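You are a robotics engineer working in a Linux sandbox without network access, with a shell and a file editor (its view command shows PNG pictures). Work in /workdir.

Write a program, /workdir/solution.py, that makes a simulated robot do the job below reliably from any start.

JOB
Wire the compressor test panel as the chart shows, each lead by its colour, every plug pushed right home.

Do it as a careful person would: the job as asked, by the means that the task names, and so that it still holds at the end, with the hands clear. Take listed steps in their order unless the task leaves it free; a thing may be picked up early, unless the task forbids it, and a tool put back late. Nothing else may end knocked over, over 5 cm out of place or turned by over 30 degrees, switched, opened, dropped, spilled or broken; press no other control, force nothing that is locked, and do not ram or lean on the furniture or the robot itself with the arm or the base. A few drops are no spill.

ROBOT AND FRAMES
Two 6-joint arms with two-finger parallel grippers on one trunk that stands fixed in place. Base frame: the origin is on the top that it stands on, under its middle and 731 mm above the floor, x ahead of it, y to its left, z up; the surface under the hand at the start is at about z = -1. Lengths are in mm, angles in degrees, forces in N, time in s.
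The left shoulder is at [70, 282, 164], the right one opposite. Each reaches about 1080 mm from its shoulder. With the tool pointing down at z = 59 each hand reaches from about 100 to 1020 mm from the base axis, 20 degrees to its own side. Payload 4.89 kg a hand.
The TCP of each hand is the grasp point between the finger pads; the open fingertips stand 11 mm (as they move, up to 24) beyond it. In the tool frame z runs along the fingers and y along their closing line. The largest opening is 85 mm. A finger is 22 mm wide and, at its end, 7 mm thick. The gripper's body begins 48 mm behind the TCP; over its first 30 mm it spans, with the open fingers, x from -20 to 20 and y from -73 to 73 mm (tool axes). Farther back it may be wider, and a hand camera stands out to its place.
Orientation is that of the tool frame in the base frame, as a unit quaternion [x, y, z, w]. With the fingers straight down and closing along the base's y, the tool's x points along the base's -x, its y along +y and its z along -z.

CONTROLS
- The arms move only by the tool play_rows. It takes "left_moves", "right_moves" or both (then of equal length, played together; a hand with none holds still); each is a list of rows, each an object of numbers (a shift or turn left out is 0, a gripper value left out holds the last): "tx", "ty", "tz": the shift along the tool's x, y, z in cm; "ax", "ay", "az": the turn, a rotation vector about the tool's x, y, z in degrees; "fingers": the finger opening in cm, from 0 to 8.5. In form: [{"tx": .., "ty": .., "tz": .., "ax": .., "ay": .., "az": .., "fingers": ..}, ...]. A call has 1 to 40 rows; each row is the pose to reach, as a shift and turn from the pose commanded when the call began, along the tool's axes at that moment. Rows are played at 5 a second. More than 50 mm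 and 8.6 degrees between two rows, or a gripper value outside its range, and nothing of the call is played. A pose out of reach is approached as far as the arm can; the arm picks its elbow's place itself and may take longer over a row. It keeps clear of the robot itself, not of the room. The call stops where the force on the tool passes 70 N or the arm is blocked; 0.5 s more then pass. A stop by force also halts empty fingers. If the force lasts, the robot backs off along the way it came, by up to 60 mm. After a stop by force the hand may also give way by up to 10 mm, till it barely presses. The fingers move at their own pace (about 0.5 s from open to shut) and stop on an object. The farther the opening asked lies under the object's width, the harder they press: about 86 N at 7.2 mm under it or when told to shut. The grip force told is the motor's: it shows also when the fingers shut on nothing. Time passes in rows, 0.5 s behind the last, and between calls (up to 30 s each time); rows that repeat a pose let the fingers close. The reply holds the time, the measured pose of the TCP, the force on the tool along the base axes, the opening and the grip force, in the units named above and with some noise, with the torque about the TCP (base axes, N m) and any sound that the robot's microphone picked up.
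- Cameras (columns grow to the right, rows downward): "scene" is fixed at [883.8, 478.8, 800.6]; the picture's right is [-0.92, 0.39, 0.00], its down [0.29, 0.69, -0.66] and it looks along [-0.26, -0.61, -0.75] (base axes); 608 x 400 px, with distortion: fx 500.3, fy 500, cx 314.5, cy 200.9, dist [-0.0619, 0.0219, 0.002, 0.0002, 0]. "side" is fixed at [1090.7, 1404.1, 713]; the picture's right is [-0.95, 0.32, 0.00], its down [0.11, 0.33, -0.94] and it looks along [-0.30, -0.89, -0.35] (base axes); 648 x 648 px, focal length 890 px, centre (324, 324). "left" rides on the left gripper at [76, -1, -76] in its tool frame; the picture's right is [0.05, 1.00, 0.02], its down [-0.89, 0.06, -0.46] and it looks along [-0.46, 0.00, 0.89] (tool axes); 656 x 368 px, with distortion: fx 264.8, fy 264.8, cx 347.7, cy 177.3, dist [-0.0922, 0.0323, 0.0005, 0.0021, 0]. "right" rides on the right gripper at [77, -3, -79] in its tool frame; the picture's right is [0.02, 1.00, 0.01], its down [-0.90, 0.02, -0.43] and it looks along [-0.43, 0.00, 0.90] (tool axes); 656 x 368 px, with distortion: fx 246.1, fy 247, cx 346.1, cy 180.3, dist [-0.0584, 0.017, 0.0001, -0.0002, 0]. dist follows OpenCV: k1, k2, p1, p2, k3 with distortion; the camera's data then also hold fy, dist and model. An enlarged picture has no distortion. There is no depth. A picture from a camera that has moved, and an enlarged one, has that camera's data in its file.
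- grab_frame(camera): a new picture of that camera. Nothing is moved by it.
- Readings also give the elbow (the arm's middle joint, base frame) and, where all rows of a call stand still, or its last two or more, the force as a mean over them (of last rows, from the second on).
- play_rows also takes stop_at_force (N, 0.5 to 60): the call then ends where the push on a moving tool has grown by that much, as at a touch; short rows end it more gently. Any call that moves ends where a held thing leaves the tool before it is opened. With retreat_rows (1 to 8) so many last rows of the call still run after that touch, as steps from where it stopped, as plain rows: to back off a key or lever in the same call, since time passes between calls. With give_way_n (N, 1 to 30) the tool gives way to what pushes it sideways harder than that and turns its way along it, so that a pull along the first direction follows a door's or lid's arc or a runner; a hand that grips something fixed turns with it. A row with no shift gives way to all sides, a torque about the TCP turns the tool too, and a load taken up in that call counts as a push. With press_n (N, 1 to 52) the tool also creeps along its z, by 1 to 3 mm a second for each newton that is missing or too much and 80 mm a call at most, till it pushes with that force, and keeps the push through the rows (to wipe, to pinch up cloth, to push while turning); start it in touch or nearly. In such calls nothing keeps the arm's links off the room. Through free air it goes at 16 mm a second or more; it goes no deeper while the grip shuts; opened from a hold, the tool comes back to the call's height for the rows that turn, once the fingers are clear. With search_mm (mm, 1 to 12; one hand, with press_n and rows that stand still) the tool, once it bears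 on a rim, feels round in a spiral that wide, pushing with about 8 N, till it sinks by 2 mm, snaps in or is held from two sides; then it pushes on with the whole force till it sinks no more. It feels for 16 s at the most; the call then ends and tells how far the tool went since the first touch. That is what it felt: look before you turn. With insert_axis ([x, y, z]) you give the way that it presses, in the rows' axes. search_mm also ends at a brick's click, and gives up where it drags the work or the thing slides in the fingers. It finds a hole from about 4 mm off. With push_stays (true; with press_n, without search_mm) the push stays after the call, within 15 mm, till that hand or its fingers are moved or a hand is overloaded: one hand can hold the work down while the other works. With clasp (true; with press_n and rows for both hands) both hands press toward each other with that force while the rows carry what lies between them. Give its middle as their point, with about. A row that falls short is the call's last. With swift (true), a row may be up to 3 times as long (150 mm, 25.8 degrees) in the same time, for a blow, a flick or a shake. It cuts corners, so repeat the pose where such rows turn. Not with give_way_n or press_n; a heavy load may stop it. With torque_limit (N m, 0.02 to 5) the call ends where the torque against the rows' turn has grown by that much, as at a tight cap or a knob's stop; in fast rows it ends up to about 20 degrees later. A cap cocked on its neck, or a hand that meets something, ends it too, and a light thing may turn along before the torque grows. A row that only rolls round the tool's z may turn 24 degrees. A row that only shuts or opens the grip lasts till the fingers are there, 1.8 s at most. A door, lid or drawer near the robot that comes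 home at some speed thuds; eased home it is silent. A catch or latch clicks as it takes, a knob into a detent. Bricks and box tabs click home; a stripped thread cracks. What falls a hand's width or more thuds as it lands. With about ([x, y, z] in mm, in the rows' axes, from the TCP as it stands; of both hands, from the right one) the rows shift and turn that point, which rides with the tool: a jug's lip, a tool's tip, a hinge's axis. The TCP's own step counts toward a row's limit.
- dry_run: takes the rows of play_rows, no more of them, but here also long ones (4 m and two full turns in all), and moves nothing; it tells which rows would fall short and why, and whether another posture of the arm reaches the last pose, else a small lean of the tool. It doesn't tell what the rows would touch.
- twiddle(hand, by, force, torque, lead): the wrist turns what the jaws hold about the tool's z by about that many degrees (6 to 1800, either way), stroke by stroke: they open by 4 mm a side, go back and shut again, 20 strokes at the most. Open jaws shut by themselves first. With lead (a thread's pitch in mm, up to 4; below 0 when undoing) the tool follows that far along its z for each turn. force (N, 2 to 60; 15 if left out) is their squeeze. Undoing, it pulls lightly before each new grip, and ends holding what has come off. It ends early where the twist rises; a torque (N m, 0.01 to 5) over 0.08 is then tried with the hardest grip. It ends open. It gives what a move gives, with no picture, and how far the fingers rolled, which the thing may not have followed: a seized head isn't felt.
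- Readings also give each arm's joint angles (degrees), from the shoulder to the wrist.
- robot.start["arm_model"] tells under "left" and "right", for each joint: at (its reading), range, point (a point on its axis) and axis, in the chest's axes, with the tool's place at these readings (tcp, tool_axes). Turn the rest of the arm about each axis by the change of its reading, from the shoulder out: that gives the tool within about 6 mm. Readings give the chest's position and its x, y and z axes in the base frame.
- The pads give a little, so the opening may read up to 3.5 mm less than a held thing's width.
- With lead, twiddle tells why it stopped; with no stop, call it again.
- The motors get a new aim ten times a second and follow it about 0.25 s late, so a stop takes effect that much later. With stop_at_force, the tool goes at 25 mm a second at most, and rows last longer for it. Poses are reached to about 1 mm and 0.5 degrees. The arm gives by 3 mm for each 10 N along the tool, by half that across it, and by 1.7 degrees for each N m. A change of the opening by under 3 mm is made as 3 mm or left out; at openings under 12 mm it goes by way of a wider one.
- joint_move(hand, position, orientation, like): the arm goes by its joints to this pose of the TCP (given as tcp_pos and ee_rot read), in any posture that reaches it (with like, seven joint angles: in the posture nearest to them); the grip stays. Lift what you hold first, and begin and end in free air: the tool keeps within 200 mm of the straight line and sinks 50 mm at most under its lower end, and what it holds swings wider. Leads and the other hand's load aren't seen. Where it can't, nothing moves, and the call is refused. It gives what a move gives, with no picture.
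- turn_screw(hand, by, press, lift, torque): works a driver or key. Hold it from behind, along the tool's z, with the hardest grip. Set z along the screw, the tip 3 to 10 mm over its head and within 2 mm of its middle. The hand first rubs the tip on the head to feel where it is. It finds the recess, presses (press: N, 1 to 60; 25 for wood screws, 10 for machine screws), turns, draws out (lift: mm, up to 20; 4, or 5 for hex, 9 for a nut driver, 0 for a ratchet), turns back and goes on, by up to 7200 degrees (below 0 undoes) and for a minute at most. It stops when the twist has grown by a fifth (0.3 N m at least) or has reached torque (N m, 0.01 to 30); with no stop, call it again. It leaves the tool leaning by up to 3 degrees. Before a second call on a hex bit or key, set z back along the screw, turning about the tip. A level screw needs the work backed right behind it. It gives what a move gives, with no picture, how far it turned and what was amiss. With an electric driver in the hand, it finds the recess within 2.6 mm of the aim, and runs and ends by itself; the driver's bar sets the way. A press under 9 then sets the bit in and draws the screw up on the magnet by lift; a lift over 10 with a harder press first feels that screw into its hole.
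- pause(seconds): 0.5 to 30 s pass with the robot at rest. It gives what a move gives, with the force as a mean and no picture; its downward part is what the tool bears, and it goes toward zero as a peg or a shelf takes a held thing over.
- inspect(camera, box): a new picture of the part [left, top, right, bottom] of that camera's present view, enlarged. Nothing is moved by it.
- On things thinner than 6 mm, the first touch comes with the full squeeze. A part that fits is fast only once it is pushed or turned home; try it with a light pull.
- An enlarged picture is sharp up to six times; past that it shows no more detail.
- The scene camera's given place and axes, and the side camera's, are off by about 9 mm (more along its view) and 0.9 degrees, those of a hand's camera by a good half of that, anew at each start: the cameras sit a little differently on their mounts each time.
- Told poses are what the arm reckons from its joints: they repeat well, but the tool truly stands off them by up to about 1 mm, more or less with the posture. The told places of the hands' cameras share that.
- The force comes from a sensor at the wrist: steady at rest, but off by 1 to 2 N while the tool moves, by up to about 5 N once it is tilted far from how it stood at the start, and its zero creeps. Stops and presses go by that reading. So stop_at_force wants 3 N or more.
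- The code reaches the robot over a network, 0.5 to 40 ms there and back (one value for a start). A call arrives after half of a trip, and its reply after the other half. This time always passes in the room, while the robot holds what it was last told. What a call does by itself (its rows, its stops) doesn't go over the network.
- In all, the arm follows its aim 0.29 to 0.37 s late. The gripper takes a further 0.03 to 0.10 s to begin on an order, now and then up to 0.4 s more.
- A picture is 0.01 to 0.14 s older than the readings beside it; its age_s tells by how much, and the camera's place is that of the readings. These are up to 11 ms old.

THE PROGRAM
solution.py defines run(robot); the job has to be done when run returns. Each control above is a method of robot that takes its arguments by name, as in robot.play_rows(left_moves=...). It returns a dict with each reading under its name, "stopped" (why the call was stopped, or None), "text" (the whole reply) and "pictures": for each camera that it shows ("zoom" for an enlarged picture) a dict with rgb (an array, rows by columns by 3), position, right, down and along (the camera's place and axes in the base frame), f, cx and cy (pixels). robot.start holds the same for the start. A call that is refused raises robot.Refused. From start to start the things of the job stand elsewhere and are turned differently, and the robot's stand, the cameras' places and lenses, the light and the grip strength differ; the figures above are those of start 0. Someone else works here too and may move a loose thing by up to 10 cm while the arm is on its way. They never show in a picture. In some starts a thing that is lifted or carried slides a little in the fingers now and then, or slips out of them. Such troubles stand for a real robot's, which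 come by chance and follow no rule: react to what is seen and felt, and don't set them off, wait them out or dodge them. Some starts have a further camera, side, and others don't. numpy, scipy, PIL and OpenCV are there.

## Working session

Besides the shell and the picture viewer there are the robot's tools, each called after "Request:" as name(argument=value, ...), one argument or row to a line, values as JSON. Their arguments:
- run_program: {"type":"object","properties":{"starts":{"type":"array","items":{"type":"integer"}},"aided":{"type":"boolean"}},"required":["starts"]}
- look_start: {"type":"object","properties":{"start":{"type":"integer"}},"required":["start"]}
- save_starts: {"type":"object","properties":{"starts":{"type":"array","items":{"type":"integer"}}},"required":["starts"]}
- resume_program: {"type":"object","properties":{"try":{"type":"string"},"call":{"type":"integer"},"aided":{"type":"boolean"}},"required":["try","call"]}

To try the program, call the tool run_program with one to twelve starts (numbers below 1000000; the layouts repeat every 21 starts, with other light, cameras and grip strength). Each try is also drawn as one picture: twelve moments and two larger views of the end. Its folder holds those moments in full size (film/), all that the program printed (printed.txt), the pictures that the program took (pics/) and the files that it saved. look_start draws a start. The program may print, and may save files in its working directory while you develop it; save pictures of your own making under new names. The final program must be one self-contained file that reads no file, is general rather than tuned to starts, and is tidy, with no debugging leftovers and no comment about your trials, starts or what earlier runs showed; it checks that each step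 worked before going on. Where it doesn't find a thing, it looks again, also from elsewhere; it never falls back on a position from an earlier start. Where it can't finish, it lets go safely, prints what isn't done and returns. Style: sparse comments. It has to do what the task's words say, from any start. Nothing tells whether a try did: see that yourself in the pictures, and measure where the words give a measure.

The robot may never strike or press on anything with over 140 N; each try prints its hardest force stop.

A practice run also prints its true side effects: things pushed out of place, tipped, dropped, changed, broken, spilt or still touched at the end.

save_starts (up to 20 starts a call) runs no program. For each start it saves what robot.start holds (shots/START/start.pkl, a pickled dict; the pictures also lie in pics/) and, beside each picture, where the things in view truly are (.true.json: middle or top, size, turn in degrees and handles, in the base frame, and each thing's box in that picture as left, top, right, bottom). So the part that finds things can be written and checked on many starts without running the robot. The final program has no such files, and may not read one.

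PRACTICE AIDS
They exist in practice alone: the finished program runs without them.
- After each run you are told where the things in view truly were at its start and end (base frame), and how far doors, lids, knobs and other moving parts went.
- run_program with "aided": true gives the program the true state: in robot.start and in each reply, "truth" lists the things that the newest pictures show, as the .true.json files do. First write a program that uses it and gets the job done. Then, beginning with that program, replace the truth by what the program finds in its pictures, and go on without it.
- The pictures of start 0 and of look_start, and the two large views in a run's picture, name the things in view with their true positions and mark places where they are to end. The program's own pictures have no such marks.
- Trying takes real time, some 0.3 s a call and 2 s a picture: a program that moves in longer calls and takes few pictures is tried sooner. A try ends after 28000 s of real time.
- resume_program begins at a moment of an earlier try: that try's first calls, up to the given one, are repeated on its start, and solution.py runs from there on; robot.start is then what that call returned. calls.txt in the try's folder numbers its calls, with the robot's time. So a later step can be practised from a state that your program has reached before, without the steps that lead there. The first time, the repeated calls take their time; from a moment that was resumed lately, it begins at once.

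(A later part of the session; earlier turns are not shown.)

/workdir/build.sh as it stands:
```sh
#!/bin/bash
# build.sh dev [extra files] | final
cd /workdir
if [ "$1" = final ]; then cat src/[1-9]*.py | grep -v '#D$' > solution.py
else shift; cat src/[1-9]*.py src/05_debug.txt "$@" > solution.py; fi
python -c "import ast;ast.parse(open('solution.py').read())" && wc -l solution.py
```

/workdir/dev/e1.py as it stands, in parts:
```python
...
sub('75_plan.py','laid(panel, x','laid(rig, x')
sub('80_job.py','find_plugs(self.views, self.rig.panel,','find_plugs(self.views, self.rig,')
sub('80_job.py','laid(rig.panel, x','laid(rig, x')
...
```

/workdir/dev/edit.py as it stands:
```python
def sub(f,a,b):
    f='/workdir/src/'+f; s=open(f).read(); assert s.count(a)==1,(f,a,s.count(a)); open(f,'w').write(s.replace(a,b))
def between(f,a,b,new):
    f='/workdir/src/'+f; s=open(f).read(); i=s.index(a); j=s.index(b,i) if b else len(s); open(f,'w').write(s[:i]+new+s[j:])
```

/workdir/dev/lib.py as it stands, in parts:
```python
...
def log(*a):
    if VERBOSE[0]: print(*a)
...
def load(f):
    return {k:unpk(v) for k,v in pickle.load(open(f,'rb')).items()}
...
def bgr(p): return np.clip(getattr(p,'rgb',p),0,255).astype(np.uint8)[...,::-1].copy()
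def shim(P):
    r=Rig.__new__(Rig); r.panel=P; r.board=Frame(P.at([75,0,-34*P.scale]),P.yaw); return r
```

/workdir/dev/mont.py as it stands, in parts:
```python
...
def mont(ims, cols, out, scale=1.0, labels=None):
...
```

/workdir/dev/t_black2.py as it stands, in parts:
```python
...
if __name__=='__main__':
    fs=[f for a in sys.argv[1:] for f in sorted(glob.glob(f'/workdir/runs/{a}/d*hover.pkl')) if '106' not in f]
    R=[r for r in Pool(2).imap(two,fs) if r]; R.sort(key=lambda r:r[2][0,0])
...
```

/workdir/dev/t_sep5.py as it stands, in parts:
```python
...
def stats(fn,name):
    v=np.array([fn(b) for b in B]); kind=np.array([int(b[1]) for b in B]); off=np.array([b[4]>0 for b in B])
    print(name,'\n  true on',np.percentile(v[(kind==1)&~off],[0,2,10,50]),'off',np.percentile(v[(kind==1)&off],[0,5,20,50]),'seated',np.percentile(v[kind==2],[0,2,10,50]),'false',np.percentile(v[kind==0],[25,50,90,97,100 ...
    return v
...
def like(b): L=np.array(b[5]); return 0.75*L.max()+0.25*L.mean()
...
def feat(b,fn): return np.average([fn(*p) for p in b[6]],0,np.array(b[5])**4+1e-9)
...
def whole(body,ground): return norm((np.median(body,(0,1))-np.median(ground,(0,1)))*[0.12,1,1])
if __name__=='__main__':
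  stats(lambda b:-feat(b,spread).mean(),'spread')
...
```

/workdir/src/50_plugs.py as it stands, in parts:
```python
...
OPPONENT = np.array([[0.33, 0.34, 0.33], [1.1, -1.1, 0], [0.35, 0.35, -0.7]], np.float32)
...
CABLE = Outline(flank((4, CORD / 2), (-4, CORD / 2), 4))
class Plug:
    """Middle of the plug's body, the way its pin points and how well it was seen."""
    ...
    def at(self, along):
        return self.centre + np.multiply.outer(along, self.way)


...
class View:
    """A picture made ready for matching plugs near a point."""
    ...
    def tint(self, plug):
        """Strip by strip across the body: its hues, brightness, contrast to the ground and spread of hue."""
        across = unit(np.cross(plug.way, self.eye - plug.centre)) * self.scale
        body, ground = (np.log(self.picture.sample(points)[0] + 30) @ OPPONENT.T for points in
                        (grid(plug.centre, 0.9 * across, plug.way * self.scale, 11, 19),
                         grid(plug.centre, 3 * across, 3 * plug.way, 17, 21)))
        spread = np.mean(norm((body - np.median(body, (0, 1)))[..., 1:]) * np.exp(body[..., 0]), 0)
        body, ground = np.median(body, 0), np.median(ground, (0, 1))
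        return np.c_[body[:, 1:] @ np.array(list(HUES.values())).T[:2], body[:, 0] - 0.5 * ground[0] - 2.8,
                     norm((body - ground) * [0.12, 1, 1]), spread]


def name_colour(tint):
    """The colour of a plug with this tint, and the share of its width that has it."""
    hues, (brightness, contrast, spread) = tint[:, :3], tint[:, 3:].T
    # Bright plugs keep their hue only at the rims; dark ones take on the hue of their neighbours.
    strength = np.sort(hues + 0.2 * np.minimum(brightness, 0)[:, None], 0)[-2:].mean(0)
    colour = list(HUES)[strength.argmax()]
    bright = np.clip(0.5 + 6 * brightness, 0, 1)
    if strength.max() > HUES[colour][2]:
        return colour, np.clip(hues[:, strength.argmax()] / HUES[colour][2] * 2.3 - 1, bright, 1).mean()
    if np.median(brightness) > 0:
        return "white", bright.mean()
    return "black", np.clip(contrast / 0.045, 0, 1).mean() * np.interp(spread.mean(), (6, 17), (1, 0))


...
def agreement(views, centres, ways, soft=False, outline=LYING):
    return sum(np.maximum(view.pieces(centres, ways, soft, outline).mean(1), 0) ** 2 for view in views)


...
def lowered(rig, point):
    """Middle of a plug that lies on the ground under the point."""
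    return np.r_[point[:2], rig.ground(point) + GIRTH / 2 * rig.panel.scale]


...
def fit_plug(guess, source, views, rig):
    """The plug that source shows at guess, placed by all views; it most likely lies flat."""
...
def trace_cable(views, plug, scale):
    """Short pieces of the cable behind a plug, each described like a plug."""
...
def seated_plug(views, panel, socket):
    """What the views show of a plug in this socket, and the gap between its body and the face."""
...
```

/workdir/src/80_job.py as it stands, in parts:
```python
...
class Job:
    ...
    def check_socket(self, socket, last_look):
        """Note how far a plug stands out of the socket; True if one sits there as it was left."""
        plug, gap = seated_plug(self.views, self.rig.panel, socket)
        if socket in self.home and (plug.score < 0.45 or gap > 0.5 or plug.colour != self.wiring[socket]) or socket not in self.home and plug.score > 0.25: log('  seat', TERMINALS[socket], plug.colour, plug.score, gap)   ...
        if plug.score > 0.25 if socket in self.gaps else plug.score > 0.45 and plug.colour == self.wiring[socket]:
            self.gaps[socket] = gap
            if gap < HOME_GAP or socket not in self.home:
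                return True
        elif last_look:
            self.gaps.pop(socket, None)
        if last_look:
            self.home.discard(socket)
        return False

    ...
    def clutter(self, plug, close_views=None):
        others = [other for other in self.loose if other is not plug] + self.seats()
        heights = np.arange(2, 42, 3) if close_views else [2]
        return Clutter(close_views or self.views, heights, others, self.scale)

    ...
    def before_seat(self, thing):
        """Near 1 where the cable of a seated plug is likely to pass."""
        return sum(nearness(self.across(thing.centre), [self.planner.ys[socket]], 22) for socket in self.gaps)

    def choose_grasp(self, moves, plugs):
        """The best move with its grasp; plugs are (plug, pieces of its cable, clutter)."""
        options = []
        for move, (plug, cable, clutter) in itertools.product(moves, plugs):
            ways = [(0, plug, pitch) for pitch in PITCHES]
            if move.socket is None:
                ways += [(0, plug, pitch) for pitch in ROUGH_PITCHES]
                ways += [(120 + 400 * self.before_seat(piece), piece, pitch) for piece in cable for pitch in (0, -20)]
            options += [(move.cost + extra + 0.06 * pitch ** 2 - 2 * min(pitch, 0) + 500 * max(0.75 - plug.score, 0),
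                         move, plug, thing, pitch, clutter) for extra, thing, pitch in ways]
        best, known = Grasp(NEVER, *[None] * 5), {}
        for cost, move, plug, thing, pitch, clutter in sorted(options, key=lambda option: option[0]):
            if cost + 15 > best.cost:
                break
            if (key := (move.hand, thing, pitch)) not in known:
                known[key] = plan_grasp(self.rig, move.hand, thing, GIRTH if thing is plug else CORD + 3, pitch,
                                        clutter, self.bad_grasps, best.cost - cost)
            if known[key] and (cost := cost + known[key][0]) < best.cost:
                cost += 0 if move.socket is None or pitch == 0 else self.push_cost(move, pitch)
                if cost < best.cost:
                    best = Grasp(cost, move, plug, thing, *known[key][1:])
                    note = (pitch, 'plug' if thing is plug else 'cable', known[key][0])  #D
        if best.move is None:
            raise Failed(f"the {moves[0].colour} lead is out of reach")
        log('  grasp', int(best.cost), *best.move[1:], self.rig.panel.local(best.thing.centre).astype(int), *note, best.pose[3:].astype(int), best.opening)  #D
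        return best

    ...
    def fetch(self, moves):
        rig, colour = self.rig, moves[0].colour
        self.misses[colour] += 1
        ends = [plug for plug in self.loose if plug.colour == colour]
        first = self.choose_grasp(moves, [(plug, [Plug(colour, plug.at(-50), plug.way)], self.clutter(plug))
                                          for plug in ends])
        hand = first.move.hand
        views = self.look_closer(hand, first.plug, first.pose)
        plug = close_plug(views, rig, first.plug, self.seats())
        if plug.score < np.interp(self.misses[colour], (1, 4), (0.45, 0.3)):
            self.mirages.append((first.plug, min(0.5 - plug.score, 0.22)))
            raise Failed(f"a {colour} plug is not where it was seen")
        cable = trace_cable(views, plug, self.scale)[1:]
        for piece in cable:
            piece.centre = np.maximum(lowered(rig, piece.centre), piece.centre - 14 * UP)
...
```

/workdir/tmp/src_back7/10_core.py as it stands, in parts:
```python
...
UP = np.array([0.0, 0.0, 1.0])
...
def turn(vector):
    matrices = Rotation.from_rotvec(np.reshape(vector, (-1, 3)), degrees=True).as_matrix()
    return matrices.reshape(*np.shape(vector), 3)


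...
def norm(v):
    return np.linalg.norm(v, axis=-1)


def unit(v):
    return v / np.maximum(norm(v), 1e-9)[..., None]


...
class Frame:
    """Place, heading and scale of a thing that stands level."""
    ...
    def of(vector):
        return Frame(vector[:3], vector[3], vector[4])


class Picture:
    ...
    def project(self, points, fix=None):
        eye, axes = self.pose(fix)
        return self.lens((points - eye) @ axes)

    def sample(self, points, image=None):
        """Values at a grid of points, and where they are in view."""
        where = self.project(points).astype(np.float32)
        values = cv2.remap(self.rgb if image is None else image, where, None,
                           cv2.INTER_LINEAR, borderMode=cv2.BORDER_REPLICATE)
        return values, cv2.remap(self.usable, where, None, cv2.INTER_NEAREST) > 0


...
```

View /workdir/tmp/m.png

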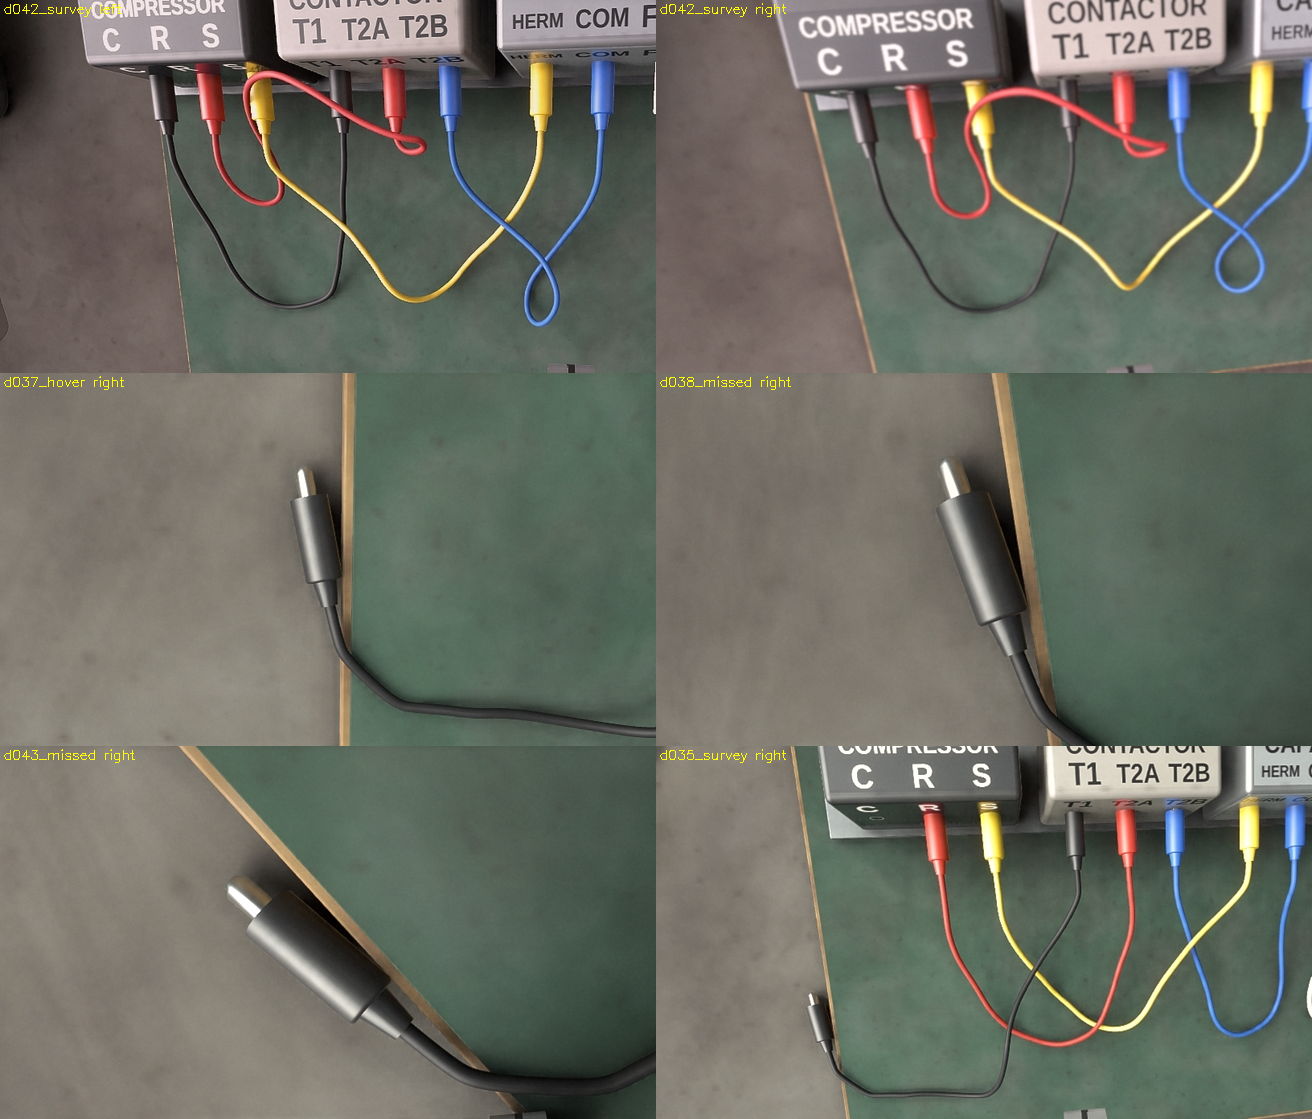

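```bash
cd /workdir/dev && cat > t_sep7.py <<'EOF'
from t_sep5 import *
def dev(body): return norm(body[...,1:]-np.median(body[...,1:],(0,1)))*np.exp(body[...,0])
def mean_(body,ground): return dev(body).mean(0)
def med_(body,ground): return np.median(dev(body),0)
def strip_(body,ground):
    b=np.median(body,0); return norm((b-np.median(b,0))[:,1:])*np.exp(b[:,0])
for fn in (mean_,med_,strip_):
  stats(lambda b:-feat(b,fn).mean(),fn.__name__)
for fn,lo,hi,fl in ((mean_,6,17,0),(med_,6,15,0.3),(strip_,5,13,0.4),(strip_,4,12,0.5)):
    def sc(b):
        even=np.interp(feat(b,fn).mean(),(lo,hi),(1,fl)); c=np.clip(feat(b,contrast)/0.045,0,1).mean()
        return like(b)*min(0.3+0.8*(even*c),1)
    v=stats(sc,(fn.__name__,lo,hi))
EOF
python t_sep7.py | tail -14
cat > t_trace.py <<'EOF'
from lib import *
from multiprocessing import Pool
def old_trace(views, plug, scale):
    pieces, end, way = [], plug.at(-18 * scale), plug.way
    bends = np.array(list(itertools.product(np.arange(-0.6, 0.61, 0.05), np.arange(-0.3, 0.31, 0.1))))
    for _ in range(6):
        ways = unit(way + bends @ [np.cross(UP, way), UP])
        way = ways[np.argmax(agreement(views, end - 4.5 * ways, ways, False, CABLE) - bends ** 2 @ [0.6, 2])]
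        pieces.append(Plug(plug.colour, end - 4.5 * way, unit(way * [1, 1, 0])))
        end = end - 9 * way
    return pieces
def one(f):
    d=load(f); P=Frame.of(d['panel']); rig=shim(P); plug=Plug(**d['plug'])
    vs=[View(v,plug.centre,P.scale) for v in d['views']]
    p=max((fit_plug(plug,v,vs,rig) for v in vs),key=lambda p:p.score)
    if p.score<0.4: return None
    a,b=old_trace(vs,p,P.scale),trace_cable(vs,p,P.scale)
    v=d['views'][1]; im=bgr(v)
    for q in a: cv2.circle(im,tuple(v.project(q.centre).astype(int)),3,(255,0,255),-1)
    for q in b: cv2.circle(im,tuple(v.project(q.centre).astype(int)),6,(0,int(255*q.score),255-int(255*q.score)),2)
    c=v.project(p.at(-35)).astype(int); im=cv2.getRectSubPix(im,(260,260),tuple(map(float,c)))
    return max(norm((x.centre-y.centre)[:2]) for x,y in zip(a,b)),f[18:-10].replace('start',''),im,[q.score for q in b]
if __name__=='__main__':
    fs=[f for a in sys.argv[1:] for f in sorted(glob.glob(f'/workdir/runs/{a}/d*hover.pkl')) if '041_start106' not in f]
    R=[r for r in Pool(2).imap(one,fs) if r]; R.sort(key=lambda r:-r[0])
    print(len(R),[round(float(r[0])) for r in R[:40]]); print(np.percentile([r[3] for r in R],[5,25,50],0))
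    S=R[:24]+sorted(R[24:],key=lambda r:r[3][-2])[:11]
    mont([r[2] for r in S],7,'/workdir/tmp/m.png',0.75,[r[1] for r in S])
EOF
python - <<'EOF'
from edit import *
between('50_plugs.py','def trace_cable(','def occupied','''def trace_cable(views, plug, scale):
    """Short pieces of the cable behind a plug, each described like a plug; the score is how sure it is."""
    def hues(end, ways):
        points = end - ways[:, None] * np.array([[3], [6], [9]])
        rgb = np.hstack([view.picture.sample(points)[0] for view in views])
        return np.log(rgb + 30) @ OPPONENT.T * [0.4, 1, 1]

    pieces, end, way, sure = [], plug.at(-18 * scale), plug.way, 1.0
    bends = np.array(list(itertools.product(np.arange(-0.8, 0.81, 0.05), np.arange(-0.3, 0.31, 0.1))))
    own = np.median(hues(plug.at(-14 * scale), way[None]), (0, 1))
    for _ in range(6):
        ways = unit(way + bends @ [np.cross(UP, way), UP])
        scores = (agreement(views, end - 4.5 * ways, ways, False, CABLE)
                  - 4 * np.clip(norm(hues(end, ways) - own) - 0.1, 0, 0.25).mean(1))
        best = np.argmax(scores - bends ** 2 @ [0.6, 2])
        way, sure = ways[best], sure * np.interp(scores[best], (-0.3, 0.3), (0.5, 1))
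        pieces.append(Plug(plug.colour, end - 4.5 * way, unit(way * [1, 1, 0]), sure))
        end = end - 9 * way
    return pieces


''')
EOF
time python t_trace.py '042*' '041*'
```

```text
mean_ 
  true on [-4.89 -3.95 -2.99 -1.91] off [-4.3  -3.84 -2.83 -2.11] seated [-11.7  -10.57  -9.86  -6.94] false [-16.16 -10.16  -5.1   -3.43  -1.22]
med_ 
  true on [-4.91 -3.75 -2.69 -1.84] off [-4.36 -3.82 -2.75 -2.06] seated [-12.08 -10.81  -9.95  -7.03] false [-13.9   -9.72  -4.99  -3.45  -1.22]
strip_ 
  true on [-4.68 -3.44 -2.51 -1.47] off [-4.22 -3.74 -2.55 -1.86] seated [-11.9  -10.98  -9.79  -6.97] false [-12.99  -9.35  -4.69  -3.26  -0.74]
('mean_', 6, 17) 
  true on [0.46 0.51 0.57 0.66] off [0.45 0.55 0.61 0.69] seated [0.43 0.47 0.49 0.56] false [0.16 0.31 0.43 0.47 0.67]
('med_', 6, 15) 
  true on [0.46 0.51 0.57 0.66] off [0.45 0.55 0.61 0.69] seated [0.46 0.48 0.5  0.56] false [0.26 0.34 0.44 0.49 0.67]
('strip_', 5, 13) 
  true on [0.46 0.51 0.57 0.66] off [0.45 0.55 0.61 0.69] seated [0.43 0.45 0.49 0.55] false [0.28 0.33 0.43 0.49 0.67]
('strip_', 4, 12) 
  true on [0.46 0.51 0.57 0.66] off [0.45 0.55 0.61 0.69] seated [0.45 0.46 0.48 0.54] false [0.29 0.34 0.43 0.48 0.67]
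287 [41, 27, 19, 14, 14, 9, 9, 8, 5, 4, 4, 3, 2, 2, 1, 1, 1, 1, 1, 1, 1, 1, 1, 1, 1, 1, 1, 1, 1, 1, 1, 1, 1, 1, 1, 0, 0, 0, 0, 0]
[[1.   1.   1.   1.   0.93 0.79]
 [1.   1.   1.   1.   1.   1.  ]
 [1.   1.   1.   1.   1.   1.  ]]
real	0m23.263s
user	0m35.130s
sys	0m3.197s
```

View /workdir/tmp/m.png

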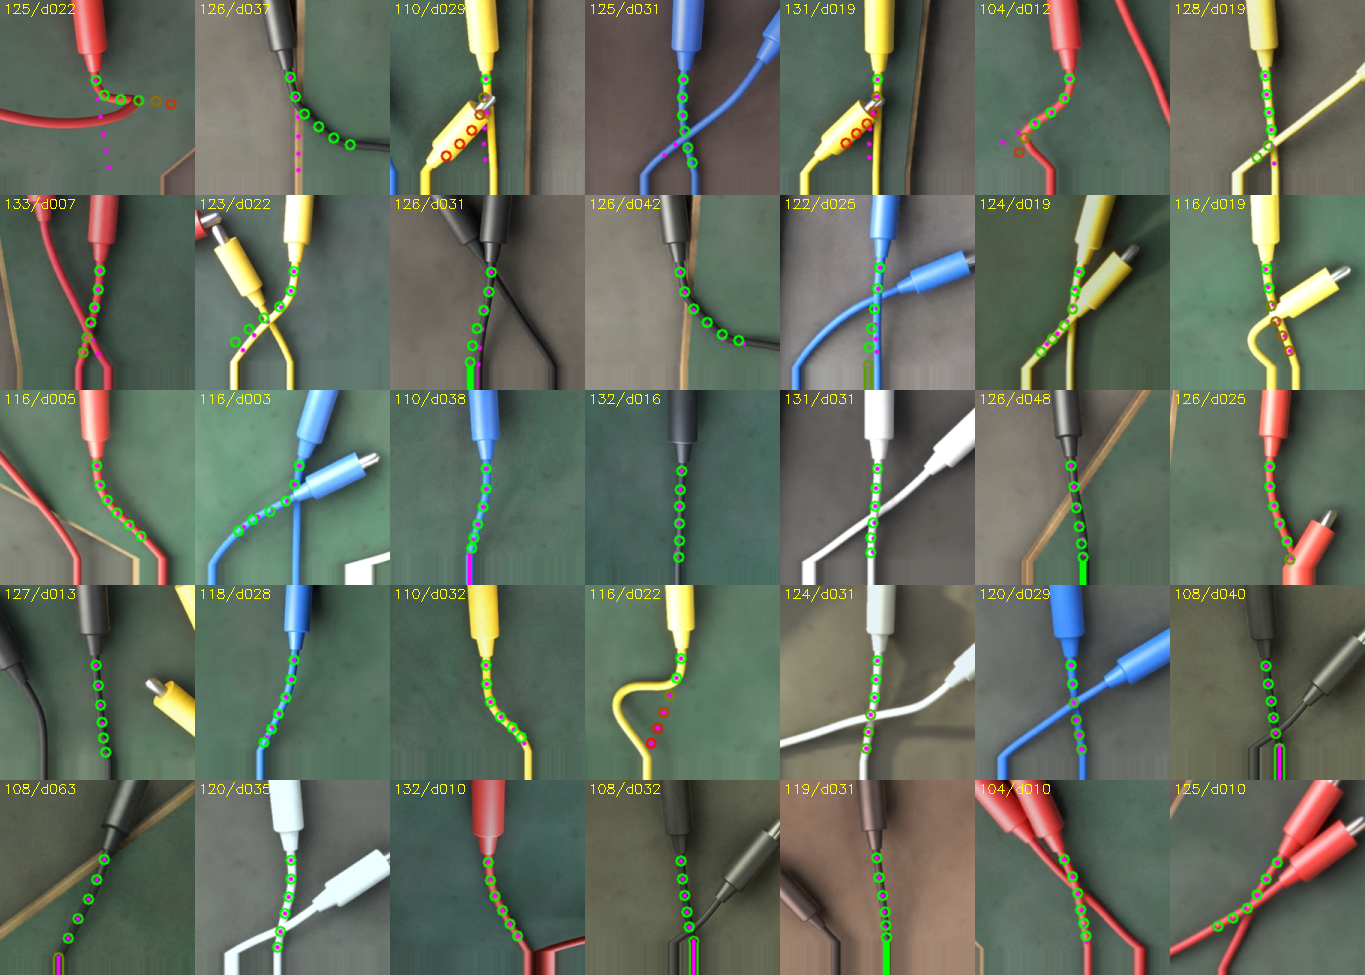

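```bash
cd /workdir/dev && python - <<'EOF'
from edit import *
sub('50_plugs.py','''        spread = np.mean(norm((body - np.median(body, (0, 1)))[..., 1:]) * np.exp(body[..., 0]), 0)
        body, ground = np.median(body, 0), np.median(ground, (0, 1))
''','''        body, ground = np.median(body, 0), np.median(ground, (0, 1))
        spread = norm((body - np.median(body, 0))[:, 1:]) * np.exp(body[:, 0])
''')
sub('50_plugs.py','np.interp(spread.mean(), (6, 17), (1, 0))','np.interp(spread.mean(), (5, 13), (1, 0.4))')
sub('80_job.py','''        if plug.score > 0.25 if socket in self.gaps else plug.score > 0.45 and plug.colour == self.wiring[socket]:
''','''        # Cables may hide a plug that is home, but it cannot leave without a pop.
        least = 0.1 if socket in self.home and not any("pop" in sound for sound in self.rig.sounds) else 0.25
        if plug.score > least if socket in self.gaps else plug.score > 0.45 and plug.colour == self.wiring[socket]:
''')
sub('80_job.py','''                ways += [(120 + 400 * self.before_seat(piece), piece, pitch) for piece in cable for pitch in (0, -20)]
''','''                ways += [(120 + 400 * (self.before_seat(piece) + 1 - piece.score), piece, pitch)
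                         for piece in cable for pitch in (0, -20)]
''')
sub('80_job.py','''        first = self.choose_grasp(moves, [(plug, [Plug(colour, plug.at(-50), plug.way)], self.clutter(plug))
                                          for plug in ends])
''','''        first = self.choose_grasp(moves, [(plug, guess_cable(rig, plug), self.clutter(plug)) for plug in ends])
''')
sub('50_plugs.py','''def trace_cable(''','''def guess_cable(rig, plug):
    """Pieces of cable that may lie behind a plug, the straight one first."""
    ways = turn(np.outer((0, 45, -45), UP)) @ unit(plug.way * [1, 1, 0])
    return [Plug(plug.colour, lowered(rig, plug.at(-20) - length * way), way, sure)
            for way, length, sure in zip(ways, (30, 45, 45), (1, -1, -1))]


def trace_cable(''')
EOF
python - <<'EOF'
from lib import *
d=load('/workdir/runs/042_start125/d042_survey.pkl'); P=Frame.of(d['panel']); vs=[View(v,m,P.scale) for v,m in zip(d['views'],d['mids'])]
print([(p.colour,round(float(p.score),2)) for p,g in (seated_plug(vs,P,k) for k in range(10))])
EOF
grep -h 'heard' ../runs/0[34]*/log.txt | sed 's/.*heard/heard/' | sort | uniq -c; python t_flow.py 0 | tail -3
```

```text
[('black', 0.61), ('red', 0.65), ('yellow', 0.56), ('black', 0.45), ('red', 0.56), ('blue', 0.63), ('yellow', 0.66), ('blue', 0.63), ('white', 0.69), ('white', 0.66)]
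    589 heard: snap
      1 heard: snap stopped in row 2 (left hand): the arm was blocked (arm near the other arm); the commanded pose is now the measured one
      1 heard: thud stopped in row 13 (right hand): the held thing left the tool; the commanded pose is now the measured one
0 cpu 45 sim 367 whi/l>460 blu/l>340 red/lR red/lT2A bla/lC bla/rT1 yel/rS yel/lHERM blu/lT2B blu/lCOM whi/lFAN whi/rM
```

```bash
cd /workdir && ./build.sh dev
```

```text
2126 solution.py
```

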